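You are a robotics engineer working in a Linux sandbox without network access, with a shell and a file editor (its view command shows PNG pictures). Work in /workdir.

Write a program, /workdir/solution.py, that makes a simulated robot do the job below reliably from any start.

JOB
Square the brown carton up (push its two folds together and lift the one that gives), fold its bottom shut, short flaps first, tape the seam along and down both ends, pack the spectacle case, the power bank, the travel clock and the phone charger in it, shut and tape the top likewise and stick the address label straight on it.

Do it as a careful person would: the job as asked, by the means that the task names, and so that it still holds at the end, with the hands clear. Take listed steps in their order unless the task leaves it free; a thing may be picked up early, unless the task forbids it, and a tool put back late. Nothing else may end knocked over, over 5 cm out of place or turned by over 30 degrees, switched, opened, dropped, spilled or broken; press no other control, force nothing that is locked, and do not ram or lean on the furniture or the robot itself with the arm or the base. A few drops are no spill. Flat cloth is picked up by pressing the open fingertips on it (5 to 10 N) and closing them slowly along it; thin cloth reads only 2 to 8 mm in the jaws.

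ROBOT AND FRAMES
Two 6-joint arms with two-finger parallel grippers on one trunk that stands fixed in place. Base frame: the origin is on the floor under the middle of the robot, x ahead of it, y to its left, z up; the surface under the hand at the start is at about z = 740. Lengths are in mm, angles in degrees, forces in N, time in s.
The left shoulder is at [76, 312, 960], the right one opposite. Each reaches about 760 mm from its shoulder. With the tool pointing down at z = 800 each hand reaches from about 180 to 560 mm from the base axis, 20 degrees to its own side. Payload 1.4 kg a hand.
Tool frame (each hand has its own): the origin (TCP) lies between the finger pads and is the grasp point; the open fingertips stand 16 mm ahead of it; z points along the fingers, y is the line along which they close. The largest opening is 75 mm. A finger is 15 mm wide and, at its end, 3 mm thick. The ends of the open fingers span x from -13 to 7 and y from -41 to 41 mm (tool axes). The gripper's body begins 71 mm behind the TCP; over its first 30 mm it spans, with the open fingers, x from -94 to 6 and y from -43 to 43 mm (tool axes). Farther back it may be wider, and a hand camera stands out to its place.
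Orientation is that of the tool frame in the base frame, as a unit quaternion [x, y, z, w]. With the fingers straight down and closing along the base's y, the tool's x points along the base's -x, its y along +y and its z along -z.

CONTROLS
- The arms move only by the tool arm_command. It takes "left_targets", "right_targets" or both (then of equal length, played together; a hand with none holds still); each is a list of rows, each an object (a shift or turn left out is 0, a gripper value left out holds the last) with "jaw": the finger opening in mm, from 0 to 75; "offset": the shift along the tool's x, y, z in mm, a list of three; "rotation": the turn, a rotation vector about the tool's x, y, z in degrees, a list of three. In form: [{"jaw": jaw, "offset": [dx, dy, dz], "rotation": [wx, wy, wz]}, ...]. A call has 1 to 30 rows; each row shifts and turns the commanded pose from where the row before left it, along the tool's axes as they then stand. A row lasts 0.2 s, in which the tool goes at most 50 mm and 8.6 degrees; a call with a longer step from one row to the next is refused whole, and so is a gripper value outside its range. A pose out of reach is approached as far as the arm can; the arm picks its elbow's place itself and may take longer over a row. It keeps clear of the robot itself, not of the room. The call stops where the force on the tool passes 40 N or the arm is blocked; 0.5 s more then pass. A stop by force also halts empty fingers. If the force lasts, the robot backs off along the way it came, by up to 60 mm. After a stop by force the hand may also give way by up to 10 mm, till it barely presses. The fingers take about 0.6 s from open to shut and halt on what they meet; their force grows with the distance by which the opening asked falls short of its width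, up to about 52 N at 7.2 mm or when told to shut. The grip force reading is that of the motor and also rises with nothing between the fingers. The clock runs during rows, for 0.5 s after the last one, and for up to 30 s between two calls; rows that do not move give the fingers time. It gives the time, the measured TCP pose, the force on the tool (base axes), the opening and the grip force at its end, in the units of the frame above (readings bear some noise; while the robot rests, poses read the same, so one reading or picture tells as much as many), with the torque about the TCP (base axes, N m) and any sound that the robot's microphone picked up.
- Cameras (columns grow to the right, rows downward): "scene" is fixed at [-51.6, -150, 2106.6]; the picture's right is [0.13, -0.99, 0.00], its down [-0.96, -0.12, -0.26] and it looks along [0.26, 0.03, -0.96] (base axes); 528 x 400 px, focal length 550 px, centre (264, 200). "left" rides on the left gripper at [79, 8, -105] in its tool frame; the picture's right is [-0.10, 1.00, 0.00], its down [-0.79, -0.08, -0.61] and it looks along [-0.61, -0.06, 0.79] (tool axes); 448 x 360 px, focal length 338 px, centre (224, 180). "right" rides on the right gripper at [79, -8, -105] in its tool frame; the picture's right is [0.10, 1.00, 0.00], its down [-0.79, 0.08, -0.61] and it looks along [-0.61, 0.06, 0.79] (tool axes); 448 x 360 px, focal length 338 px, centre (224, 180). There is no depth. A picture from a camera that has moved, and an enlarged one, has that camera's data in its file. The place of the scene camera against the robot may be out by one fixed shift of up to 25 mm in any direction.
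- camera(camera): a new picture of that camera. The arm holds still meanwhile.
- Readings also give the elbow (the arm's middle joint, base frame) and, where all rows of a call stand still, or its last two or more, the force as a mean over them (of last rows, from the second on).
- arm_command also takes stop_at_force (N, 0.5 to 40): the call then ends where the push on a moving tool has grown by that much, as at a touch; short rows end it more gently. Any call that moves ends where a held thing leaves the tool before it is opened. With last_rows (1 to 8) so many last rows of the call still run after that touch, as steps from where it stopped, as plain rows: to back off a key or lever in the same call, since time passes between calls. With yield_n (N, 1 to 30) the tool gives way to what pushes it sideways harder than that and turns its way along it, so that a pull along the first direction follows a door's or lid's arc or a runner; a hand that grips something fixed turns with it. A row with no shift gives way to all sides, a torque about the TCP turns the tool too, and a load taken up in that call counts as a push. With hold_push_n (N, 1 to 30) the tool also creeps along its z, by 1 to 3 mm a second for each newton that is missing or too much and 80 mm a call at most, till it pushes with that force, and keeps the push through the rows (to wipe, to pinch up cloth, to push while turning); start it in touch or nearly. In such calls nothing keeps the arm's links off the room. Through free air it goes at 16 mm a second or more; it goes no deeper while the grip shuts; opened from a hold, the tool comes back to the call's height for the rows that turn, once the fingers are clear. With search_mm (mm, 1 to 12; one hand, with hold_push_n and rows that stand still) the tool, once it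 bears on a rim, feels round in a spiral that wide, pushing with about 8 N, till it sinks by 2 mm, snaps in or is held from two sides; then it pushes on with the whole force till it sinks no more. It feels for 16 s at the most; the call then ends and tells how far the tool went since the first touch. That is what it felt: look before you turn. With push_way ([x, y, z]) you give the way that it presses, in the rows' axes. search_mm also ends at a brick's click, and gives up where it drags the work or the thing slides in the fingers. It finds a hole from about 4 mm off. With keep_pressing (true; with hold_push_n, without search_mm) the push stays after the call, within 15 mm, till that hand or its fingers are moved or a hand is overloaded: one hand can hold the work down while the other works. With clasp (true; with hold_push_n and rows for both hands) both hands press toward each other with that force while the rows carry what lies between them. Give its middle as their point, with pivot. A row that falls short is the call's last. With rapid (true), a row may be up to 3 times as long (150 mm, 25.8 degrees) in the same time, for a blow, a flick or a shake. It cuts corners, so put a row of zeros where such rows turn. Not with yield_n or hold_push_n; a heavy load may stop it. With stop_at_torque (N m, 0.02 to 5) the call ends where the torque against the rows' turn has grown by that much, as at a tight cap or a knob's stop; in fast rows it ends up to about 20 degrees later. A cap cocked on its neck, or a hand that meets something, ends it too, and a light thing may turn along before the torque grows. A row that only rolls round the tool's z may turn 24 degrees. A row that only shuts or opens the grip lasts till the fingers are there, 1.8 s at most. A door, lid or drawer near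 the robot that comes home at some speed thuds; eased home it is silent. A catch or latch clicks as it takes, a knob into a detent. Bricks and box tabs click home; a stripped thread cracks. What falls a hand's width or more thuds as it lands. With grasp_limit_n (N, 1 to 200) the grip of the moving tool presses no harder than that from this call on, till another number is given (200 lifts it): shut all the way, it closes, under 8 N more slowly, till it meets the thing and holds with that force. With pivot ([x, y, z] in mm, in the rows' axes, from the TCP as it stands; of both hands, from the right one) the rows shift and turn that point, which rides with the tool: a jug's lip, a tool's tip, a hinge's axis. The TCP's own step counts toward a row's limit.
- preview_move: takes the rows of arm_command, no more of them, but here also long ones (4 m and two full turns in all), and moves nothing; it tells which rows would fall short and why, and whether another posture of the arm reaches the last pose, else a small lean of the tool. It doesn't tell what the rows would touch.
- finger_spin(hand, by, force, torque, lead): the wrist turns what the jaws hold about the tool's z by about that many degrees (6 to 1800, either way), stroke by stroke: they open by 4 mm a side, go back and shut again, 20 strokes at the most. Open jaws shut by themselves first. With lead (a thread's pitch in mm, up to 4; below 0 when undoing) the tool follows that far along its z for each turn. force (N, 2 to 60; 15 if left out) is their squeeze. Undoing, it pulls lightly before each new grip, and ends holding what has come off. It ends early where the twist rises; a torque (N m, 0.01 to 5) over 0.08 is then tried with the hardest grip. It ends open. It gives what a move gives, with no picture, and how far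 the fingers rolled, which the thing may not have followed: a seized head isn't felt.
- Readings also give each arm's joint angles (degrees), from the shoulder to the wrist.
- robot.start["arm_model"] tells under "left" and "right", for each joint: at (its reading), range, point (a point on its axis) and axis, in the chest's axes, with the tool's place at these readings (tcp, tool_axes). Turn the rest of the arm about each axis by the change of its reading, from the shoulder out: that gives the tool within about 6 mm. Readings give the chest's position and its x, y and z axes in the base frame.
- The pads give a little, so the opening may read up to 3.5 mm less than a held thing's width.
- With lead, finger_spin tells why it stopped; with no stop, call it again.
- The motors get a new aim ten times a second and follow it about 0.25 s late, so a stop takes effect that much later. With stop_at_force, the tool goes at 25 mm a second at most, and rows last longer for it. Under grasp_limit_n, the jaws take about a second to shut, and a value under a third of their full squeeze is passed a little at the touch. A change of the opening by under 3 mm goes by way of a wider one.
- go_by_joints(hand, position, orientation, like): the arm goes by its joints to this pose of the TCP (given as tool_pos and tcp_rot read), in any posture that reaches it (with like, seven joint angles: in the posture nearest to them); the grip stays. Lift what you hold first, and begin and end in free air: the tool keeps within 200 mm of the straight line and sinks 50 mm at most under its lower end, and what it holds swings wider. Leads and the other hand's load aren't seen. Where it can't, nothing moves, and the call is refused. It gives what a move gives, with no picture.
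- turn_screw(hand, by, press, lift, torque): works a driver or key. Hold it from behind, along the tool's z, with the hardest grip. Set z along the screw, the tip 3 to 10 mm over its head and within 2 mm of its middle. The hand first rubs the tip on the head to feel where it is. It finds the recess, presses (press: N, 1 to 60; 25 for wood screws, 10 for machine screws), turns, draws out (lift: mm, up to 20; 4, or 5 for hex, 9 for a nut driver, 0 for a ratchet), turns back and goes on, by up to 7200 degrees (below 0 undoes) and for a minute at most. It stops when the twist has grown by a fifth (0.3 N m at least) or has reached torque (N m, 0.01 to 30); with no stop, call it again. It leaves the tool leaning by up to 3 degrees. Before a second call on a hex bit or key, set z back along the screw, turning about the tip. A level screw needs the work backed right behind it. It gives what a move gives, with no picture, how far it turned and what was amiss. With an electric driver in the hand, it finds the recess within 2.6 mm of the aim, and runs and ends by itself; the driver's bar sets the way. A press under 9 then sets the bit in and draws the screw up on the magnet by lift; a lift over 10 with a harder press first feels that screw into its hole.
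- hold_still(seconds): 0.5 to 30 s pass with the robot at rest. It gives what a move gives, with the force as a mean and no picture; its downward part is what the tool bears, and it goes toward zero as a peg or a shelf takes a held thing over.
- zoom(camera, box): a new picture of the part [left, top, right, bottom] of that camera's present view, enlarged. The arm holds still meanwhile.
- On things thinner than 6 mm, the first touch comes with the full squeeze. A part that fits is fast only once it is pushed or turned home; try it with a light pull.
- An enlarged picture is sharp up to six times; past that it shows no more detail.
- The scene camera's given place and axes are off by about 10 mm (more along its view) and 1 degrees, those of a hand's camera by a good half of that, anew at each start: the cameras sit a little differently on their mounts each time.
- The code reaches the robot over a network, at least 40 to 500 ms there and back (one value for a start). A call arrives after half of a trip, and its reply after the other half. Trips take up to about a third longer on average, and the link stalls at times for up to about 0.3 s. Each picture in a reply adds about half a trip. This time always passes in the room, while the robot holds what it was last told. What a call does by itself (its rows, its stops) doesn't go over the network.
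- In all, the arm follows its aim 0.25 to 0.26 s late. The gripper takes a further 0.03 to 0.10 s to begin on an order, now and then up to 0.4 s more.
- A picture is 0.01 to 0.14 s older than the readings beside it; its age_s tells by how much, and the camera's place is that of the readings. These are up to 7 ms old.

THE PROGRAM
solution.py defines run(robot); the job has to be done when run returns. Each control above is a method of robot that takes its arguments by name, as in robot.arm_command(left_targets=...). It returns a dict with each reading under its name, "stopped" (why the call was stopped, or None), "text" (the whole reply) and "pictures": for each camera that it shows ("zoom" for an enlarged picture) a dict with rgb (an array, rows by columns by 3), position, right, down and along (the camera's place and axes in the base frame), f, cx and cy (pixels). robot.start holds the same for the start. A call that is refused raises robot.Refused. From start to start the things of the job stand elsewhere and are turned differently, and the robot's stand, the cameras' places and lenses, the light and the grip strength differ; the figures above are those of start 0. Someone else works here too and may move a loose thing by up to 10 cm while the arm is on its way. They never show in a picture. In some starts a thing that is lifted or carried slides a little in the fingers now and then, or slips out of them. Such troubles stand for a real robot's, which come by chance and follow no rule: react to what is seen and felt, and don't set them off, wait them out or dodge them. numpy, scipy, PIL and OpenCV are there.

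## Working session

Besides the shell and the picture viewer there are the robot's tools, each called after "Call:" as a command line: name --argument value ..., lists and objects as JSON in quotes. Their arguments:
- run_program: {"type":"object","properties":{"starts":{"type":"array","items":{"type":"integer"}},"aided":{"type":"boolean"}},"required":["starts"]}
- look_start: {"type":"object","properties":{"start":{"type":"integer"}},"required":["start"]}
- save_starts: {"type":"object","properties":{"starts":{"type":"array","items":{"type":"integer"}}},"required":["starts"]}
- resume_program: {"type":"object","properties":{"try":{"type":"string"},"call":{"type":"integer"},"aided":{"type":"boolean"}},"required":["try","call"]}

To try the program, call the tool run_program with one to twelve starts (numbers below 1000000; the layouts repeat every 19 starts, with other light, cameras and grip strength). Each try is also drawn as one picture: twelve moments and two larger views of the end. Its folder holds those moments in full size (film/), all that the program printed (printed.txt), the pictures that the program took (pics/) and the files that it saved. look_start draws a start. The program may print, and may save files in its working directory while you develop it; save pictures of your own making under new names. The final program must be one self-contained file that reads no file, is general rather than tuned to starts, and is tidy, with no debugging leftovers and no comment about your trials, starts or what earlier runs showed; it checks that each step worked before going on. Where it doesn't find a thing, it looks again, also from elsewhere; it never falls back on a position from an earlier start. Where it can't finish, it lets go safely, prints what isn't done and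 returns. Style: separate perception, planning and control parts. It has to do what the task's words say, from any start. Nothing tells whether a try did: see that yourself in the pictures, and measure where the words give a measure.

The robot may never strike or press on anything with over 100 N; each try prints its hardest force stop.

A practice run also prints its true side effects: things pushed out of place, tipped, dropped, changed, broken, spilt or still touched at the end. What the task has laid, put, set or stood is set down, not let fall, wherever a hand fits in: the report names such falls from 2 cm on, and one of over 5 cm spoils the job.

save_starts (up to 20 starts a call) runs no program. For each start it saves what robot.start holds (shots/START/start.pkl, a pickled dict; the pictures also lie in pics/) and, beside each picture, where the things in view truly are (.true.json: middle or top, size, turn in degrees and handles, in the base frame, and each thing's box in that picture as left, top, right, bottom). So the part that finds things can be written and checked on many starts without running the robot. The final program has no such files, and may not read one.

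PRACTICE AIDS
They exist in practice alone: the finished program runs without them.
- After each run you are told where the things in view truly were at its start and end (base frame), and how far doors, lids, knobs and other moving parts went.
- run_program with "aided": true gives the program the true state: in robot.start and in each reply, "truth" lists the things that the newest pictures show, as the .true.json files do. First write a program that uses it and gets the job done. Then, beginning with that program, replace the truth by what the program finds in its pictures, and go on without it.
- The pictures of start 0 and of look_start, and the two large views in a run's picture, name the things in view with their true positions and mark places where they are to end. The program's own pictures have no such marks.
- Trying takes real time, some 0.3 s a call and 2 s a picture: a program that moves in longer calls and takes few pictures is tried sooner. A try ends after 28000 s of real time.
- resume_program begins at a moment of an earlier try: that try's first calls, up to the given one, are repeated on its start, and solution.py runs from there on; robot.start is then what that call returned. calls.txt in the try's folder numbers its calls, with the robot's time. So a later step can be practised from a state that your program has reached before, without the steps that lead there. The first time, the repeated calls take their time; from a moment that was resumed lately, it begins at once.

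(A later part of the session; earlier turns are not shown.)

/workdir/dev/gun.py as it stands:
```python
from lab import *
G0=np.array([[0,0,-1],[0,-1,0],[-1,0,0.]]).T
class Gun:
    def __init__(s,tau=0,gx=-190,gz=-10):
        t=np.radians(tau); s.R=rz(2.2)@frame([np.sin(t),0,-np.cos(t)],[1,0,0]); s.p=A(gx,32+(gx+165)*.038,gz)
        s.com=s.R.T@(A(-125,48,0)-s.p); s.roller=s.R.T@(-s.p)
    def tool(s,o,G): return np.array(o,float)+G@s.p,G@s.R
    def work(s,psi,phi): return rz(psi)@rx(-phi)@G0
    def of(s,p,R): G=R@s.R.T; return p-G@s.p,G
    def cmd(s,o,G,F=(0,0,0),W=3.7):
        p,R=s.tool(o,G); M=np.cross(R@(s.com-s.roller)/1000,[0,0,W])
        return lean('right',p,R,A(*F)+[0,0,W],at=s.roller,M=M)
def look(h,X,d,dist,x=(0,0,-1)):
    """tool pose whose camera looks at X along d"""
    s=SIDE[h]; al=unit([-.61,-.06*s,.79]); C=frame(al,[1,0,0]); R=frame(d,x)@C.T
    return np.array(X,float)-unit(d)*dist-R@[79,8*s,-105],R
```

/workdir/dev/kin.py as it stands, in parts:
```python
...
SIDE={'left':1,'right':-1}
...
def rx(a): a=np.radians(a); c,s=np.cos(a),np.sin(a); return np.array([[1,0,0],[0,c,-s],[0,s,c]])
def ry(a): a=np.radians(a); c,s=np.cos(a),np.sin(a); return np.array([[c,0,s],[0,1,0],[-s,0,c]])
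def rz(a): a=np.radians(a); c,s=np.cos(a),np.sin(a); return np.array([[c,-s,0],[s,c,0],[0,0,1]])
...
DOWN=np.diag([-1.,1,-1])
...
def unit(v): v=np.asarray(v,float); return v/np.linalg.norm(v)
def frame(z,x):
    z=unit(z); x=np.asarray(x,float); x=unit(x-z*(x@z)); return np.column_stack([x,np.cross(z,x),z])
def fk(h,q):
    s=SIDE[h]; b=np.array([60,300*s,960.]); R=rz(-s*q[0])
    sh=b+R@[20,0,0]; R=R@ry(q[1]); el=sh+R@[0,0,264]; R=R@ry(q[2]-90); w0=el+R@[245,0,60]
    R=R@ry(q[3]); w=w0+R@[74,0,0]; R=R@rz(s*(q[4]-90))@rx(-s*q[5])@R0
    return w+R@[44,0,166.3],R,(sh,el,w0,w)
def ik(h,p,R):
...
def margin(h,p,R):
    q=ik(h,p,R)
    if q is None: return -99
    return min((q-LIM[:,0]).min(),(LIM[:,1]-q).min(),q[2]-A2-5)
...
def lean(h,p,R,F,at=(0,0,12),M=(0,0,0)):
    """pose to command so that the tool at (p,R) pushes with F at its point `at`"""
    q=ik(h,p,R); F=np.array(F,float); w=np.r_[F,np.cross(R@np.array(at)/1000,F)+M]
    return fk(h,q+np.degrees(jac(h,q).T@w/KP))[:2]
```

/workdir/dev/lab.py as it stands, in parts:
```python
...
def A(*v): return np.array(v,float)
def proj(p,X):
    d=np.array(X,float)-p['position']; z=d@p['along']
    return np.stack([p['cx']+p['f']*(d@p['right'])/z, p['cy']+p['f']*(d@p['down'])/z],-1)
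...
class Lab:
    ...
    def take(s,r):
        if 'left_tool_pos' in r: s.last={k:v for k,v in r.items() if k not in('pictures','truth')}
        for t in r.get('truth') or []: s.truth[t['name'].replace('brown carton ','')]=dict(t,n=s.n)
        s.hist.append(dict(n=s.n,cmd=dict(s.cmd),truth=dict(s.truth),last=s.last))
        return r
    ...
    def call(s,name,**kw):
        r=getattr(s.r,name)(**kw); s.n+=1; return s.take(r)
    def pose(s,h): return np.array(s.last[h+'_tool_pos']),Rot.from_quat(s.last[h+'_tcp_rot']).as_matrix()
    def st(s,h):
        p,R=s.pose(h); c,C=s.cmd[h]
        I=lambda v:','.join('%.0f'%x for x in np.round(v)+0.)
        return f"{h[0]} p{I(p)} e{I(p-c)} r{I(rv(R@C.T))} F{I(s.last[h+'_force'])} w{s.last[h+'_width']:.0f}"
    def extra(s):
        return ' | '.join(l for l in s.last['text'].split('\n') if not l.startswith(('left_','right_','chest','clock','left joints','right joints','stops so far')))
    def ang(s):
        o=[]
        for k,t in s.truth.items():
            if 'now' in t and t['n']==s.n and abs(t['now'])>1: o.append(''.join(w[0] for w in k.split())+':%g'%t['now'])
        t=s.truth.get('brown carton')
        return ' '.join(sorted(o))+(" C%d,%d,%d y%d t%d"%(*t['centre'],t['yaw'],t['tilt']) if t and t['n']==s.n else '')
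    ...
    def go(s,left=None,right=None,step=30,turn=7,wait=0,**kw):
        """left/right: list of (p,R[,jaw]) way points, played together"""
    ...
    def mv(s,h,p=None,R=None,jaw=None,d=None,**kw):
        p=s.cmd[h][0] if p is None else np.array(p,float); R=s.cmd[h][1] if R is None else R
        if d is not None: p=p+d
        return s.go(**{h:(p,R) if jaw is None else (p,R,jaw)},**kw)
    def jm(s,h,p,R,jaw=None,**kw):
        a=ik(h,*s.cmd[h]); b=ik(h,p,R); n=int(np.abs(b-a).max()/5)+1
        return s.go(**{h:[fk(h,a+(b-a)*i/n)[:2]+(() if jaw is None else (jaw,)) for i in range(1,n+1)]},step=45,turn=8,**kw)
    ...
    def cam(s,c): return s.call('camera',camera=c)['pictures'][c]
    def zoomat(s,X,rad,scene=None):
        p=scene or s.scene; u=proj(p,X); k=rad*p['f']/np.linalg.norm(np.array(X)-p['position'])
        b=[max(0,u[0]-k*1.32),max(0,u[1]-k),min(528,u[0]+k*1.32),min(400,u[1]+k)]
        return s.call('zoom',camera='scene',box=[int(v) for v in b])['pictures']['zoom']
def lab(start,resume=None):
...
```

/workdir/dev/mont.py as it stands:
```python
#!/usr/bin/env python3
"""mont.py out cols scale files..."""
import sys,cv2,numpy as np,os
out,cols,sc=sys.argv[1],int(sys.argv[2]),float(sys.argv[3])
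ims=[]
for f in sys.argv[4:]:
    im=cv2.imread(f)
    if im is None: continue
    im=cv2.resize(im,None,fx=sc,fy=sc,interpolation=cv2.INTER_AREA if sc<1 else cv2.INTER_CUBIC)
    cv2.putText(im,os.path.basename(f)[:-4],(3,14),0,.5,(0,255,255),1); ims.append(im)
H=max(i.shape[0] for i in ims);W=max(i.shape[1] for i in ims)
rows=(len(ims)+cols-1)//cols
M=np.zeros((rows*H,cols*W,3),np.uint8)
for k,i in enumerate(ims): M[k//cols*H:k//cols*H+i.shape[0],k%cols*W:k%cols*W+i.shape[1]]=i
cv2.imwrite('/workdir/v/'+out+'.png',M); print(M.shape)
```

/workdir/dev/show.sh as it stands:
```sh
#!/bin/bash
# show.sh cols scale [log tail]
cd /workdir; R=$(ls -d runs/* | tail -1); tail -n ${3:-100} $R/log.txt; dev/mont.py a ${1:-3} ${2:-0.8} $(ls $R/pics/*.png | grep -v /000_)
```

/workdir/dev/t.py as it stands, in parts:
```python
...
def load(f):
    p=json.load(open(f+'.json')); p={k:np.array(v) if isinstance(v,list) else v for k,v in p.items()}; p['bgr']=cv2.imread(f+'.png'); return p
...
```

View /workdir/v/a.png

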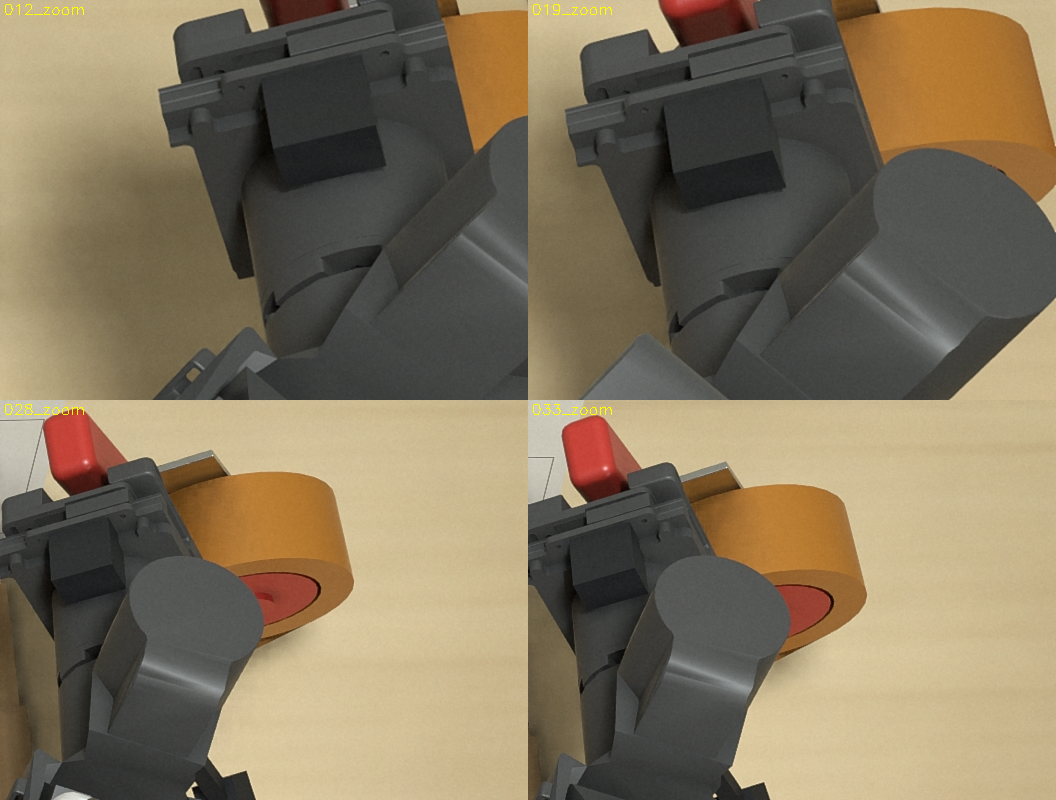

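```bash
cd /workdir; cat > solution.py <<'E'
import sys; sys.path.insert(0,'/workdir/dev')
from gun import *
@lab(9,('019_start9',5))
def run(L):
    g=Gun(15,-195,-4)
    L.mv('right',d=[0,0,50])
    o=A(380,10,880)
    L.jm('right',*g.cmd(o+[0,-100,90],rz(90)))
    L.jm('left',*look('left',o+[0,0,0],(0,-.15,-1),170,x=(0,1,0)))
    def shot():
        p=L.cam('left'); u=proj(p,g.of(*L.pose('right'))[0]+g.of(*L.pose('right'))[1]@[-25,15,0]); print(u,L.st('left'))
        L.call('zoom',camera='left',box=[int(v) for v in(max(0,u[0]-160),max(0,u[1]-130),min(448,u[0]+160),min(360,u[1]+130))])
    for a in(0,40,-40):
        L.go(right=g.cmd(o,rz(90)@rx(a)),wait=2); shot()
E
```

```text
(no output)
```

Call:
resume_program --try "019_start9" --call 5 --aided true

```text
start 9: the program crashed; ended at 15 s after 2 calls; force stops 0; side effects: lost gun is still touched; picture: runs/021_start9/film.png
truly, at the start (base frame, mm): spectacle case middle [219.0, 194.0, 757.0], turned 149.0 degrees; brown carton inside top [295.0, -145.0, 818.0], turned -90.0 degrees; power bank middle [363.0, 45.0, 751.0], turned 102.0 degrees; travel clock middle [380.0, 220.0, 753.0], turned 115.0 degrees; phone charger middle [497.0, 243.0, 754.0], turned 21.0 degrees; address label middle [510.0, 120.0, 815.0], turned -90.0 degrees; brown carton left bottom flap middle [255.0, -110.0, 748.0], turned to 0.0 degrees (shut 90.0, open 0.0); brown carton left wall middle [340.0, -110.0, 748.0], turned to 2.0 degrees (shut 90.0, open 0.0); brown carton front bottom flap middle [251.0, -145.0, 742.0], turned to 0.0 degrees (shut 90.0, open 0.0); brown carton left top flap middle [425.0, -110.0, 748.0], turned to 0.0 degrees (shut 90.0, open 0.0); brown carton back wall middle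 [340.0, -295.0, 751.0], turned to 178.0 degrees (shut 90.0, open 0.0); brown carton back bottom flap middle [251.0, -295.0, 751.0], turned to 0.0 degrees (shut 90.0, open 0.0); brown carton front top flap middle [429.0, -145.0, 742.0], turned to 0.0 degrees (shut 90.0, open 0.0); brown carton back top flap middle [429.0, -295.0, 751.0], turned to 0.0 degrees (shut 90.0, open 0.0); carton leaflet middle [569.0, -210.0, 883.0], turned -90.0 degrees; label feeder middle [536.0, 120.0, 777.0], turned -90.0 degrees
truly, at the end (base frame, mm): spectacle case middle [219.0, 194.0, 757.0], turned 149.0 degrees; brown carton inside top [295.0, -145.0, 818.0], turned -90.0 degrees; power bank middle [363.0, 45.0, 751.0], turned 102.0 degrees; travel clock middle [380.0, 220.0, 753.0], turned 115.0 degrees; phone charger middle [497.0, 243.0, 754.0], turned 21.0 degrees; address label middle [510.0, 120.0, 815.0], turned -90.0 degrees; red tape gun middle [333.0, -243.0, 969.0], turned 93.0 degrees; brown carton back wall middle [340.0, -295.0, 751.0], turned to 178.0 degrees (shut 90.0, open 0.0); brown carton back top flap middle [429.0, -295.0, 751.0], turned to 0.0 degrees (shut 90.0, open 0.0); brown carton back bottom flap middle [251.0, -295.0, 751.0], turned to 0.0 degrees (shut 90.0, open 0.0); carton leaflet middle [569.0, -210.0, 883.0], turned -90.0 degrees; brown carton front top flap middle [429.0, -145.0, 742.0], turned to 0.0 degrees (shut 90.0, open 0.0); brown carton left wall middle [340.0, -110.0, 748.0], turned to 2.0 degrees (shut 90.0, open 0.0); brown carton front bottom flap middle [251.0, -145.0, 742.0], turned to 0.0 degrees (shut 90.0, open 0.0); brown carton left top flap middle [425.0, -110.0, 748.0], turned to 0.0 degrees (shut 90.0, open 0.0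); brown carton left bottom flap middle [255.0, -110.0, 748.0], turned to 0.0 degrees (shut 90.0, open 0.0)
truly, parts that move: brown carton left bottom flap turns from 90 (shut) to 0 (open) degrees: 0 at the start, 0 to 0 on the way, 0 at the end; brown carton left wall turns from 90 (shut) to 0 (open) degrees: 2 at the start, 2 to 2 on the way, 2 at the end; brown carton front bottom flap turns from 90 (shut) to 0 (open) degrees: 0 at the start, 0 to 0 on the way, 0 at the end; brown carton left top flap turns from 90 (shut) to 0 (open) degrees: 0 at the start, 0 to 0 on the way, 0 at the end; brown carton back wall turns from 90 (shut) to 0 (open) degrees: 178 at the start, 178 to 178 on the way, 178 at the end; brown carton back bottom flap turns from 90 (shut) to 0 (open) degrees: 0 at the start, 0 to 0 on the way, 0 at the end; brown carton front top flap turns from 90 (shut) to 0 (open) degrees: 0 at the start, 0 to 0 on the way, 0 at the end; brown carton back top flap turns from 90 (shut) to 0 (open) degrees: 0 at the start, 0 to 0 on the way, 0 at the end
real 4 calls 7
Traceback (most recent call last):
  File "/workdir/dev/lab.py", line 97, in run
    try: fn(L)
         ~~^^^
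  File "solution.py", line 9, in run
    L.jm('left',*look('left',o+[0,0,0],(0,-.15,-1),170,x=(0,1,0)))
    ~~~~^^^^^^^^^^^^^^^^^^^^^^^^^^^^^^^^^^^^^^^^^^^^^^^^^^^^^^^^^^
  File "/workdir/dev/lab.py", line 83, in jm
    a=ik(h,*s.cmd[h]); b=ik(h,p,R); n=int(np.abs(b-a).max()/5)+1
                                                 ~^~
TypeError: unsupported operand type(s) for -: 'NoneType' and 'float'
```

```bash
cd /workdir; dev/mont.py a 3 1 $(ls -d runs/* | tail -1)/pics/*zoom.png
```

```text
[ WARN:0@0.022] global loadsave.cpp:275 findDecoder imread_('runs/021_start9/pics/*zoom.png'): can't open/read file: check file path/integrity
Traceback (most recent call last):
  File "/workdir/dev/mont.py", line 11, in <module>
    H=max(i.shape[0] for i in ims);W=max(i.shape[1] for i in ims)
ValueError: max() iterable argument is empty
```

View /workdir/v/a.png

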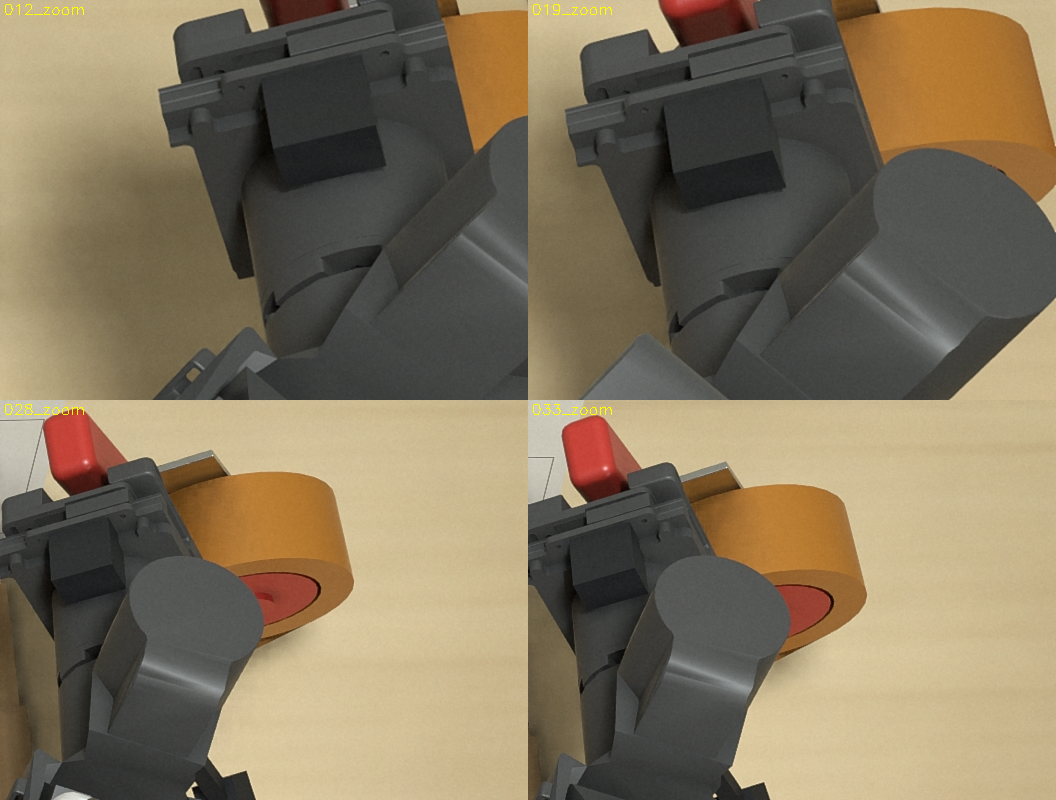

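```bash
cd /workdir; python3 - <<'E'
s=open('dev/gun.py').read()
s=s[:s.index('def look')]+'''def look(h,X,d,dist,x=None):
    """tool pose whose camera looks at X along d"""
    s=SIDE[h]; al=unit([-.61,-.06*s,.79]); C=frame(al,[1,0,0])
    Rs=[frame(d,x)@C.T] if x is not None else [frame(d,[1,.3,.1])@rz(a)@C.T for a in range(0,360,10)]
    return max([(np.array(X,float)-unit(d)*dist-R@[79,8*s,-105],R) for R in Rs],key=lambda c:margin(h,*c))
'''
open('dev/gun.py','w').write(s)
E
cat > dev/dry.py <<'E'
#!/usr/bin/env python3
"""runs solution.py (a lab experiment) against a robot that just follows its commands"""
import sys,os,pickle,runpy,re; sys.path.insert(0,'/workdir/dev'); os.makedirs('/tmp/dry',exist_ok=True); os.chdir('/tmp/dry')
import lab; from lab import *
class Fake:
    Refused=KeyError
    def __init__(s): s.start=pickle.load(open('/workdir/shots/%s/start.pkl'%re.search(r'@lab\((\d+)',open('/workdir/solution.py').read())[1],'rb'))
def call(s,name,**kw):
    r=dict(s.last,stopped=None,text='',pictures=dict(s.r.start['pictures'],zoom=s.scene)); s.n+=1
    for h in SIDE: r[h+'_tool_pos']=s.cmd[h][0]; r[h+'_tcp_rot']=Rot.from_matrix(s.cmd[h][1]).as_quat()
    return s.take(r)
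Lab.call=call
import builtins; P=print
builtins.print=lambda *a,**k:P(*a,**k) if (a and str(a[0]).startswith(('UNREACH','real','!'))) or k else None
runpy.run_path('/workdir/solution.py')['run'](Fake())
E
chmod +x dev/dry.py; sed -i 's/,170,x=(0,1,0)/,170/' solution.py; dev/dry.py
```

```text
UNREACH 12 ('right', array([ 348.3, -178.7,  912.4]), array([ 4.3, 43.1, 79.2, 99.4, 69.6, 89.7]))
UNREACH 15 ('right', array([ 350.2, -178.6,  909.7]), array([ 4.4, 38.1, 84.6, 92.2, 69.7, 90.3]))
real 0 calls 17
```

Call:
resume_program --try "019_start9" --call 5 --aided true

```text
start 9: the program ran to its end; ended at 27 s after 12 calls; force stops 0; side effects: lost gun is still touched; picture: runs/022_start9/film.png
truly, at the start (base frame, mm): spectacle case middle [219.0, 194.0, 757.0], turned 149.0 degrees; brown carton inside top [295.0, -145.0, 818.0], turned -90.0 degrees; power bank middle [363.0, 45.0, 751.0], turned 102.0 degrees; travel clock middle [380.0, 220.0, 753.0], turned 115.0 degrees; phone charger middle [497.0, 243.0, 754.0], turned 21.0 degrees; address label middle [510.0, 120.0, 815.0], turned -90.0 degrees; brown carton left bottom flap middle [255.0, -110.0, 748.0], turned to 0.0 degrees (shut 90.0, open 0.0); brown carton left wall middle [340.0, -110.0, 748.0], turned to 2.0 degrees (shut 90.0, open 0.0); brown carton front bottom flap middle [251.0, -145.0, 742.0], turned to 0.0 degrees (shut 90.0, open 0.0); brown carton left top flap middle [425.0, -110.0, 748.0], turned to 0.0 degrees (shut 90.0, open 0.0); brown carton back wall middle [340.0, -295.0, 751.0], turned to 178.0 degrees (shut 90.0, open 0.0); brown carton back bottom flap middle [251.0, -295.0, 751.0], turned to 0.0 degrees (shut 90.0, open 0.0); brown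 carton front top flap middle [429.0, -145.0, 742.0], turned to 0.0 degrees (shut 90.0, open 0.0); brown carton back top flap middle [429.0, -295.0, 751.0], turned to 0.0 degrees (shut 90.0, open 0.0); carton leaflet middle [569.0, -210.0, 883.0], turned -90.0 degrees; label feeder middle [536.0, 120.0, 777.0], turned -90.0 degrees
truly, at the end (base frame, mm): brown carton middle [340.0, -145.0, 742.0], turned -90.0 degrees; brown carton inside top [295.0, -145.0, 818.0], turned -90.0 degrees; power bank middle [363.0, 45.0, 751.0], turned 102.0 degrees; travel clock middle [380.0, 220.0, 753.0], turned 115.0 degrees; phone charger middle [497.0, 243.0, 754.0], turned 21.0 degrees; address label middle [510.0, 120.0, 815.0], turned -90.0 degrees; red tape gun middle [338.0, -144.0, 875.0], turned 93.0 degrees; brown carton left wall middle [340.0, -110.0, 748.0], turned to 2.0 degrees (shut 90.0, open 0.0); brown carton front top flap middle [429.0, -145.0, 742.0], turned to 0.0 degrees (shut 90.0, open 0.0); brown carton left top flap middle [425.0, -110.0, 748.0], turned to 0.0 degrees (shut 90.0, open 0.0); brown carton back wall middle [340.0, -295.0, 751.0], turned to 178.0 degrees (shut 90.0, open 0.0); brown carton front bottom flap middle [251.0, -145.0, 742.0], turned to 0.0 degrees (shut 90.0, open 0.0); brown carton back top flap middle [429.0, -295.0, 751.0], turned to 0.0 degrees (shut 90.0, open 0.0); brown carton left bottom flap middle [255.0, -110.0, 748.0], turned to 0.0 degrees (shut 90.0, open 0.0); brown carton back bottom flap middle [251.0, -295.0, 751.0], turned to 0.0 degrees (shut 90.0, open 0.0); carton leaflet middle [569.0, -210.0, 883.0], turned -90.0 degrees
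truly, parts that move: brown carton left bottom flap turns from 90 (shut) to 0 (open) degrees: 0 at the start, 0 to 0 on the way, 0 at the end; brown carton left wall turns from 90 (shut) to 0 (open) degrees: 2 at the start, 2 to 2 on the way, 2 at the end; brown carton front bottom flap turns from 90 (shut) to 0 (open) degrees: 0 at the start, 0 to 0 on the way, 0 at the end; brown carton left top flap turns from 90 (shut) to 0 (open) degrees: 0 at the start, 0 to 0 on the way, 0 at the end; brown carton back wall turns from 90 (shut) to 0 (open) degrees: 178 at the start, 178 to 178 on the way, 178 at the end; brown carton back bottom flap turns from 90 (shut) to 0 (open) degrees: 0 at the start, 0 to 0 on the way, 0 at the end; brown carton front top flap turns from 90 (shut) to 0 (open) degrees: 0 at the start, 0 to 0 on the way, 0 at the end; brown carton back top flap turns from 90 (shut) to 0 (open) degrees: 0 at the start, 0 to 0 on the way, 0 at the end
[282.9 213.7] l p377,21,915 e-4,4,-3 r1,1,0 F-2,3,0 w75
UNREACH 12 ('right', array([ 348.3, -178.7,  912.4]), array([ 4.3, 43.1, 79.2, 99.4, 69.6, 89.7]))
[245.2 252.5] l p385,16,922 e4,0,5 r-1,-2,1 F0,2,0 w75
UNREACH 15 ('right', array([ 350.2, -178.6,  909.7]), array([ 4.4, 38.1, 84.6, 92.2, 69.7, 90.3]))
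[262.  218.5] l p384,16,921 e3,0,3 r-1,-1,1 F-1,2,0 w75
real 17 calls 17
```

```bash
cd /workdir; dev/mont.py a 3 1 $(ls -d runs/* | tail -1)/pics/*zoom.png
```

```text
(360, 1344, 3)
```

View /workdir/v/a.png

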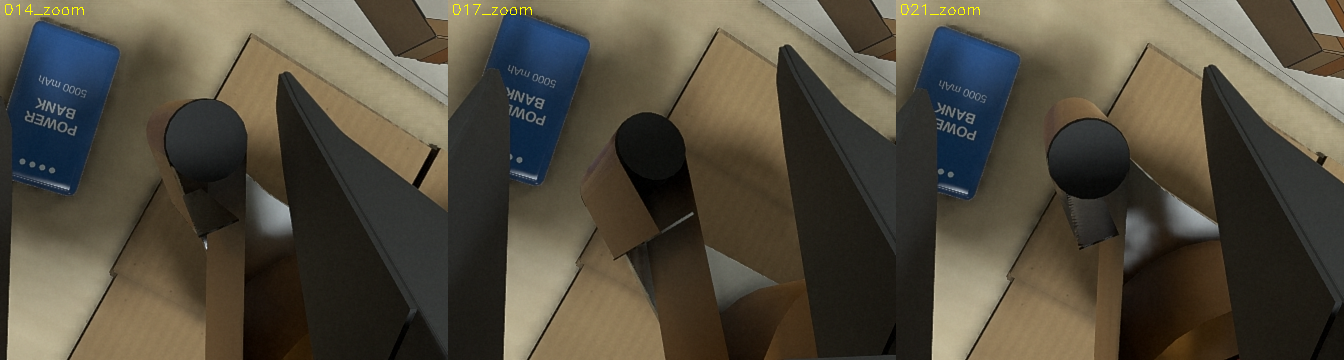

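```bash
cd /workdir; cat > solution.py <<'E'
import sys; sys.path.insert(0,'/workdir/dev')
from gun import *
@lab(9,('019_start9',5))
def run(L):
    g=Gun(15,-195,-4)
    def st(): 
        o,G=g.of(*L.pose('right')); print(L.n,L.st('right'),o,L.ang(),L.extra())
    L.mv('right',d=[30,0,100])
    RL=rx(-35)@rz(-90)@DOWN
    L.jm('left',A(360,-60,830),RL,75); L.mv('left',A(360,-60,760),step=7); L.go(left=lean('left',A(360,-60,760),RL,(0,0,-10)),step=7)
    G=g.work(0,10); o=A(420,-380,830)
    L.jm('right',*g.cmd(o+[0,-200,0],G)); L.go(right=g.cmd(o,G)); st()
    z=lambda:L.call('zoom',camera='left',box=[80,60,368,290])
    for h,F in((780,0),(765,0),(763,3),(763,8)):
        o[2]=h; L.go(right=g.cmd(o,G,(0,0,-F)),step=6,wait=2); st()
    z()
    for k in range(6):
        o[1]+=25; L.go(right=g.cmd(o,G,(0,0,-5)),step=6); st()
        if k%3==2: z()
    for k in range(3):
        o[2]+=15; L.go(right=g.cmd(o,G),step=6); st()
    z(); L.zoomat(o+[0,-40,20],160)
E
dev/dry.py
```

```text
real 0 calls 29
```

Call:
resume_program --try "019_start9" --call 5 --aided true

```text
start 9: the program ran to its end; ended at 55 s after 24 calls; force stops 0; side effects: lost carton left is still touched; lost gun is still touched; picture: runs/023_start9/film.png
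truly, at the start (base frame, mm): spectacle case middle [219.0, 194.0, 757.0], turned 149.0 degrees; brown carton inside top [295.0, -145.0, 818.0], turned -90.0 degrees; power bank middle [363.0, 45.0, 751.0], turned 102.0 degrees; travel clock middle [380.0, 220.0, 753.0], turned 115.0 degrees; phone charger middle [497.0, 243.0, 754.0], turned 21.0 degrees; address label middle [510.0, 120.0, 815.0], turned -90.0 degrees; brown carton left bottom flap middle [255.0, -110.0, 748.0], turned to 0.0 degrees (shut 90.0, open 0.0); brown carton left wall middle [340.0, -110.0, 748.0], turned to 2.0 degrees (shut 90.0, open 0.0); brown carton front bottom flap middle [251.0, -145.0, 742.0], turned to 0.0 degrees (shut 90.0, open 0.0); brown carton left top flap middle [425.0, -110.0, 748.0], turned to 0.0 degrees (shut 90.0, open 0.0); brown carton back wall middle [340.0, -295.0, 751.0], turned to 178.0 degrees (shut 90.0, open 0.0); brown carton back bottom flap middle [251.0, -295.0, 751.0], turned to 0.0 degrees (shut 90.0, open 0.0); brown carton front top flap middle [429.0, -145.0, 742.0], turned to 0.0 degrees (shut 90.0, open 0.0); brown carton back top flap middle [429.0, -295.0, 751.0], turned to 0.0 degrees (shut 90.0, open 0.0); carton leaflet middle [569.0, -210.0, 883.0], turned -90.0 degrees; label feeder middle [536.0, 120.0, 777.0], turned -90.0 degrees
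truly, at the end (base frame, mm): spectacle case middle [219.0, 194.0, 757.0], turned 149.0 degrees; brown carton inside top [295.0, -145.0, 818.0], turned -90.0 degrees; power bank middle [363.0, 45.0, 751.0], turned 102.0 degrees; travel clock middle [380.0, 220.0, 753.0], turned 115.0 degrees; phone charger middle [497.0, 243.0, 754.0], turned 21.0 degrees; address label middle [510.0, 120.0, 815.0], turned -90.0 degrees; brown carton left wall middle [340.0, -110.0, 748.0], turned to 2.0 degrees (shut 90.0, open 0.0); red tape gun middle [420.0, -258.0, 948.0], turned -91.0 degrees; brown carton left top flap middle [425.0, -110.0, 748.0], turned to 0.0 degrees (shut 90.0, open 0.0); brown carton front top flap middle [429.0, -145.0, 742.0], turned to 0.1 degrees (shut 90.0, open 0.0); brown carton left bottom flap middle [255.0, -110.0, 748.0], turned to 0.0 degrees (shut 90.0, open 0.0); brown carton front bottom flap middle [251.0, -145.0, 742.0], turned to 0.1 degrees (shut 90.0, open 0.0); carton leaflet middle [569.0, -210.0, 883.0], turned -90.0 degrees; brown carton back wall middle [340.0, -295.0, 751.0], turned to 178.0 degrees (shut 90.0, open 0.0); brown carton back top flap middle [429.0, -295.0, 751.0], turned to 0.5 degrees (shut 90.0, open 0.0); label feeder middle [536.0, 120.0, 777.0], turned -90.0 degrees
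truly, parts that move: brown carton left bottom flap turns from 90 (shut) to 0 (open) degrees: 0 at the start, 0 to 0 on the way, 0 at the end; brown carton left wall turns from 90 (shut) to 0 (open) degrees: 2 at the start, 2 to 2 on the way, 2 at the end; brown carton front bottom flap turns from 90 (shut) to 0 (open) degrees: 0 at the start, 0 to 0.1 on the way, 0.1 at the end; brown carton left top flap turns from 90 (shut) to 0 (open) degrees: 0 at the start, 0 to 0 on the way, 0 at the end; brown carton back wall turns from 90 (shut) to 0 (open) degrees: 178 at the start, 178 to 178 on the way, 178 at the end; brown carton back bottom flap turns from 90 (shut) to 0 (open) degrees: 0 at the start, 0 to 0 on the way, 0 at the end; brown carton front top flap turns from 90 (shut) to 0 (open) degrees: 0 at the start, 0 to 0.1 on the way, 0.1 at the end; brown carton back top flap turns from 90 (shut) to 0 (open) degrees: 0 at the start, 0 to 0.5 on the way, 0.5 at the end
11 r p425,-376,1028 e-8,3,-35 r3,7,0 F4,-2,-2 w22 [ 420.3 -380.2  830.1] bw:178 lw:2 
12 r p423,-376,979 e-11,4,-32 r3,7,0 F-1,0,0 w22 [ 418.  -379.3  781.4] bw:178 lw:2 
13 r p424,-376,964 e-12,4,-32 r3,7,0 F0,0,-1 w22 [ 418.2 -379.9  766.5] bw:178 lw:2 
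14 r p424,-377,961 e-3,1,-6 r1,2,0 F-1,0,3 w22 [ 417.9 -379.7  764. ] bw:178 lw:2 
15 r p423,-377,959 e15,-4,34 r-2,-7,0 F0,0,7 w22 [ 416.6 -379.6  762. ] bw:178 lw:2 
17 r p425,-356,960 e6,-4,11 r-1,-2,0 F4,-2,0 w22 [ 419.  -364.2  763.2] bw:178 lw:2 C340,-145,742 y-90 t0 
18 r p425,-330,960 e6,-4,11 r-1,-2,0 F5,-2,1 w22 [ 419.3 -338.   763.3] bw:178 lw:2 C340,-145,742 y-90 t0 
19 r p425,-305,960 e6,-3,11 r0,-2,0 F2,-1,1 w22 [ 419.7 -311.6  763.2] bw:178 lw:2 C340,-145,742 y-90 t0 
21 r p423,-281,960 e3,-3,11 r0,-2,0 F-2,-2,2 w22 [ 417.3 -288.5  763. ] bw:178 lw:2 C340,-145,742 y-90 t0 
22 r p422,-257,960 e2,-4,10 r0,-2,0 F-4,-4,0 w22 [ 417.  -265.2  762.5] bw:178 lw:2 C340,-145,742 y-90 t0 
23 r p422,-232,960 e2,-3,10 r0,-2,0 F-3,-4,1 w22 [ 416.7 -240.8  762.4] bw:178 lw:2 C340,-145,742 y-90 t0 
25 r p420,-228,964 e-13,-3,-39 r-2,7,0 F1,-1,-9 w22 [ 410.8 -233.5  766.9] bw:178 lw:2 C340,-145,742 y-90 t0 
26 r p422,-228,981 e-11,-2,-37 r-2,7,0 F1,-1,-8 w22 [ 413.6 -232.3  784.1] bw:178 lw:2 C340,-145,742 y-90 t0 
27 r p422,-227,996 e-10,-2,-37 r-2,7,0 F1,-1,-7 w22 [ 414.1 -232.1  799.2] bw:178 lw:2 C340,-145,742 y-90 t0 
real 49 calls 29
```

```bash
cd /workdir; dev/mont.py a 3 0.9 $(ls -d runs/* | tail -1)/pics/*zoom.png
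```

```text
(720, 1425, 3)
```

View /workdir/v/a.png

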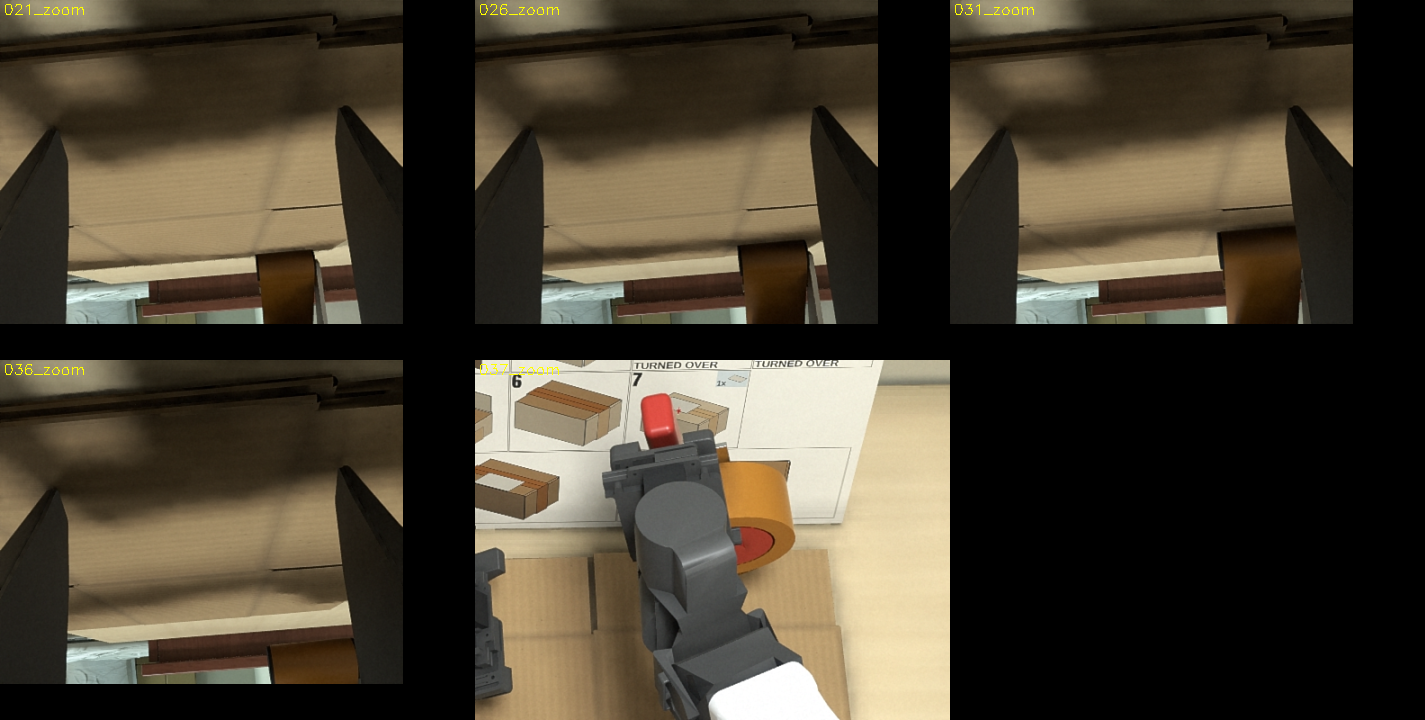

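```bash
cd /workdir; cat > solution.py <<'E'
import sys; sys.path.insert(0,'/workdir/dev')
from gun import *
@lab(9,('023_start9',27))
def run(L):
    g=Gun(15,-195,-4)
    def st(): 
        o,G=g.of(*L.pose('right')); t=L.truth['red tape gun']; print(L.n,L.st('right'),o,t['yaw'],t['tilt'],L.ang(),L.extra())
    z=lambda:L.call('zoom',camera='left',box=[160,180,384,360])
    def stroke(o,psi,phi,F,n=50):
        G=g.work(psi,phi); o=A(*o); m=rz(psi)@[0,1,0]
        L.go(right=g.cmd(o+[0,0,40],G)); L.go(right=g.cmd(o,G),step=6)
        L.go(right=g.cmd(o,G,(0,0,-F)),step=10,wait=5); st()
        o=o+m*n; L.go(right=g.cmd(o,G,(0,0,-F)),step=5); z()
        L.go(right=g.cmd(o,G),step=10); L.go(right=g.cmd(o+[0,0,40],G),step=6); st()
    stroke((380,-380,763),0,45,14)
    stroke((380,-330,763),0,-25,12)
    L.mv('left',d=[0,50,120]); L.jm('left',*look('left',(320,-110,780),(0,-1,-.6),260))
    z=lambda:L.cam('left')
    stroke((350,-110,763),90,10,10,70); z(); L.zoomat((340,-230,750),200)
E
dev/dry.py
```

```text
real 0 calls 52
```

Call:
resume_program --try "023_start9" --call 27 --aided true

```text
start 9: the program ran to its end; ended at 104 s after 25 calls; force stops 0; side effects: lost gun is still touched; picture: runs/024_start9/film.png
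truly, at the start (base frame, mm): spectacle case middle [219.0, 194.0, 757.0], turned 149.0 degrees; brown carton inside top [295.0, -145.0, 818.0], turned -90.0 degrees; power bank middle [363.0, 45.0, 751.0], turned 102.0 degrees; travel clock middle [380.0, 220.0, 753.0], turned 115.0 degrees; phone charger middle [497.0, 243.0, 754.0], turned 21.0 degrees; address label middle [510.0, 120.0, 815.0], turned -90.0 degrees; brown carton left bottom flap middle [255.0, -110.0, 748.0], turned to 0.0 degrees (shut 90.0, open 0.0); brown carton left wall middle [340.0, -110.0, 748.0], turned to 2.0 degrees (shut 90.0, open 0.0); brown carton front bottom flap middle [251.0, -145.0, 742.0], turned to 0.0 degrees (shut 90.0, open 0.0); brown carton left top flap middle [425.0, -110.0, 748.0], turned to 0.0 degrees (shut 90.0, open 0.0); brown carton back wall middle [340.0, -295.0, 751.0], turned to 178.0 degrees (shut 90.0, open 0.0); brown carton back bottom flap middle [251.0, -295.0, 751.0], turned to 0.0 degrees (shut 90.0, open 0.0); brown carton front top flap middle [429.0, -145.0, 742.0], turned to 0.0 degrees (shut 90.0, open 0.0); brown carton back top flap middle [429.0, -295.0, 751.0], turned to 0.0 degrees (shut 90.0, open 0.0); carton leaflet middle [569.0, -210.0, 883.0], turned -90.0 degrees; label feeder middle [536.0, 120.0, 777.0], turned -90.0 degrees
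truly, at the end (base frame, mm): brown carton middle [325.0, -116.0, 742.0], turned -85.0 degrees; spectacle case middle [219.0, 194.0, 757.0], turned 149.0 degrees; brown carton inside top [280.0, -120.0, 818.0], turned -85.0 degrees; power bank middle [363.0, 45.0, 751.0], turned 102.0 degrees; phone charger middle [497.0, 243.0, 754.0], turned 21.0 degrees; address label middle [510.0, 120.0, 815.0], turned -90.0 degrees; red tape gun middle [302.0, -113.0, 947.0], turned 8.0 degrees; brown carton left wall middle [321.0, -81.0, 748.0], turned to 2.0 degrees (shut 90.0, open 0.0); brown carton left top flap middle [406.0, -73.0, 748.0], turned to 0.3 degrees (shut 90.0, open 0.0); brown carton left bottom flap middle [237.0, -89.0, 748.0], turned to 0.0 degrees (shut 90.0, open 0.0); brown carton front top flap middle [413.0, -108.0, 742.0], turned to 0.1 degrees (shut 90.0, open 0.0); brown carton front bottom flap middle [236.0, -124.0, 742.0], turned to 0.1 degrees (shut 90.0, open 0.0); label feeder middle [536.0, 120.0, 777.0], turned -90.0 degrees; brown carton back wall middle [338.0, -265.0, 751.0], turned to 178.0 degrees (shut 90.0, open 0.0); brown carton back bottom flap middle [250.0, -273.0, 751.0], turned to 0.0 degrees (shut 90.0, open 0.0); brown carton back top flap middle [427.0, -257.0, 751.0], turned to 0.4 degrees (shut 90.0, open 0.0)
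truly, parts that move: brown carton left bottom flap turns from 90 (shut) to 0 (open) degrees: 0 at the start, 0 to 0 on the way, 0 at the end; brown carton left wall turns from 90 (shut) to 0 (open) degrees: 2 at the start, 2 to 2 on the way, 2 at the end; brown carton front bottom flap turns from 90 (shut) to 0 (open) degrees: 0 at the start, 0 to 0.1 on the way, 0.1 at the end; brown carton left top flap turns from 90 (shut) to 0 (open) degrees: 0 at the start, 0 to 0.3 on the way, 0.3 at the end; brown carton back wall turns from 90 (shut) to 0 (open) degrees: 178 at the start, 178 to 178 on the way, 178 at the end; brown carton back bottom flap turns from 90 (shut) to 0 (open) degrees: 0 at the start, 0 to 0 on the way, 0 at the end; brown carton front top flap turns from 90 (shut) to 0 (open) degrees: 0 at the start, 0 to 0.1 on the way, 0.1 at the end; brown carton back top flap turns from 90 (shut) to 0 (open) degrees: 0 at the start, 0 to 0.5 on the way, 0.4 at the end
30 r p381,-262,915 e12,-2,32 r-4,-6,-1 F-2,0,8 w22 [ 374.6 -372.6  752.2] -88.0 89 bw:178 lw:2 
34 r p382,-215,956 e-6,-1,-22 r0,3,1 F0,-1,-9 w22 [ 375.7 -331.8  796.6] -87.0 89 bw:178 lw:2 
37 r p385,-443,926 e9,6,23 r5,-3,1 F1,0,7 w22 [ 381.9 -335.9  760.8] 86.0 92 bw:178 lw:2 
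41 r p381,-388,958 e-10,5,-30 r3,5,-1 F1,0,-10 w22 [ 374.9 -275.9  795.6] 90.0 90 bw:178 lw:2 
46 r p344,-108,953 e5,6,18 r2,-2,1 F-1,1,6 w22 [ 338.9 -117.6  756. ] 6.0 91 bw:178 lw:2 
50 r p276,-107,992 e-6,-5,-26 r-3,6,-2 F0,0,-6 w22 [ 275.6 -113.9  794.1] 8.0 91 bw:178 lw:2 C325,-116,742 y-85 t0 
real 68 calls 52
```

```bash
cd /workdir; dev/show.sh 3 0.9 0
```

```text
(720, 1425, 3)
```

View /workdir/v/a.png

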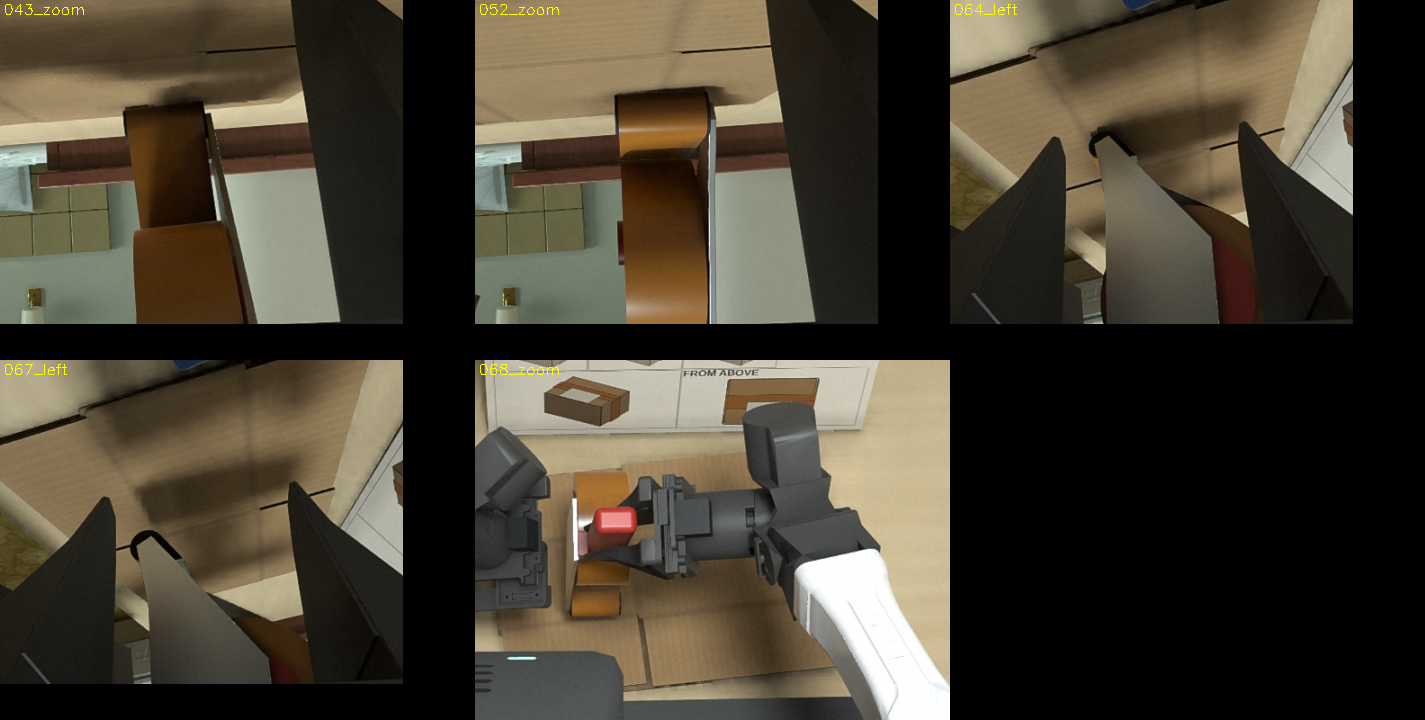

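```bash
cd /workdir
cat > dev/t.py <<'E'
from lab import *
for c in((350,-145,818),(350,-145,900),(350,-260,818),(350,-260,900),(350,0,950)):
  print(c)
  for h in SIDE:
    s=SIDE[h]
    for yaw in(90,-90):
      o=[]
      for tau in(5,15,25,35,45,55):
        ok=[]
        for th in range(-180,180,5):
            R=ry(th)@rx(-s*(90-tau))@rz(yaw*s)@DOWN; p=A(*c)+[0,110*s,0]-R@[0,0,16]
            if margin(h,p,R)>3:
                _,_,(sh,el,j4,w)=fk(h,ik(h,p,R))
                d=lambda x:np.hypot(max(0,x[0]-150),max(0,x[2]-893,850-x[2]))
                if min(d(j4),d(w),d((el+3*j4)/4))>40: ok.append(th)
        o.append((tau,ok[0],ok[-1],len(ok)*5-5-ok[-1]+ok[0]) if ok else '-')
      print('  ',h,'cam in' if yaw>0 else 'cam out',*o)
E
cd dev; python3 t.py
```

```text
(350, -145, 818)
   left cam in - - (25, -50, -50, 0) (35, -55, -50, 0) (45, -60, -50, 0) (55, -60, -55, 0)
   left cam out (5, -5, 65, 0) (15, -40, 85, 0) (25, -50, 75, 0) (35, -55, 70, 0) (45, -55, 55, 0) (55, -60, 45, 0)
   right cam in - (15, -70, 25, 0) (25, -80, 35, 0) (35, -85, 35, 0) (45, -75, 35, 0) (55, -65, 35, 0)
   right cam out - (15, -85, -80, 0) (25, -90, -90, 0) (35, 5, 30, 0) (45, -55, 30, 0) (55, -45, 35, 0)
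(350, -145, 900)
   left cam in - (15, -70, 85, -130) (25, -70, -50, 0) (35, -70, -50, 0) (45, -75, -50, 0) (55, -75, -55, 0)
   left cam out (5, -50, 95, 0) (15, -65, 90, 0) (25, -70, 75, 0) (35, -75, 65, 0) (45, -75, 50, 0) (55, -80, 35, 0)
   right cam in - (15, -50, -10, 0) (25, -80, 15, 0) (35, -85, 20, 0) (45, -80, 20, 0) (55, -75, 25, 0)
   right cam out - - - (35, 5, 10, 0) (45, -60, 15, 0) (55, -55, 20, 0)
(350, -260, 818)
   left cam in (5, -70, -65, 0) (15, -70, 80, -130) (25, -70, 90, -135) (35, -70, -60, 0) (45, -75, -60, 0) (55, -75, -65, 0)
   left cam out (5, -40, 105, 0) (15, -60, 100, 0) (25, -70, 95, 0) (35, -65, 80, 0) (45, -60, 45, 0) (55, -60, 30, 0)
   right cam in - - (25, -50, -15, 0) (35, -75, 10, 0) (45, -85, 20, 0) (55, -85, 25, 0)
   right cam out - - - (35, -85, -85, 0) (45, -90, -90, 0) (55, 15, 20, 0)
(350, -260, 900)
   left cam in (5, -175, 95, -130) (15, -95, 95, -130) (25, -85, 90, -135) (35, -85, -60, 0) (45, -85, -60, 0) (55, -85, -65, 0)
   left cam out (5, -80, 110, 0) (15, -80, 105, 0) (25, -85, 95, 0) (35, -80, 80, 0) (45, -80, 40, 0) (55, -80, 20, 0)
   right cam in - - - (35, -70, -15, 0) (45, -85, 0, 0) (55, -85, 10, 0)
   right cam out - - - - - -
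(350, 0, 950)
   left cam in (5, -90, 5, 0) (15, -85, 50, 0) (25, -80, 45, 0) (35, -80, 40, 0) (45, -80, 35, 0) (55, -70, 25, 0)
   left cam out (5, -80, 10, 0) (15, -80, 45, 0) (25, -70, 35, 0) (35, -65, 30, 0) (45, -70, 25, 0) (55, -70, 25, 0)
   right cam in (5, -90, 5, 0) (15, -85, 50, 0) (25, -80, 45, 0) (35, -80, 40, 0) (45, -80, 35, 0) (55, -70, 25, 0)
   right cam out (5, -80, 10, 0) (15, -80, 45, 0) (25, -70, 35, 0) (35, -65, 30, 0) (45, -70, 25, 0) (55, -70, 25, 0)
```

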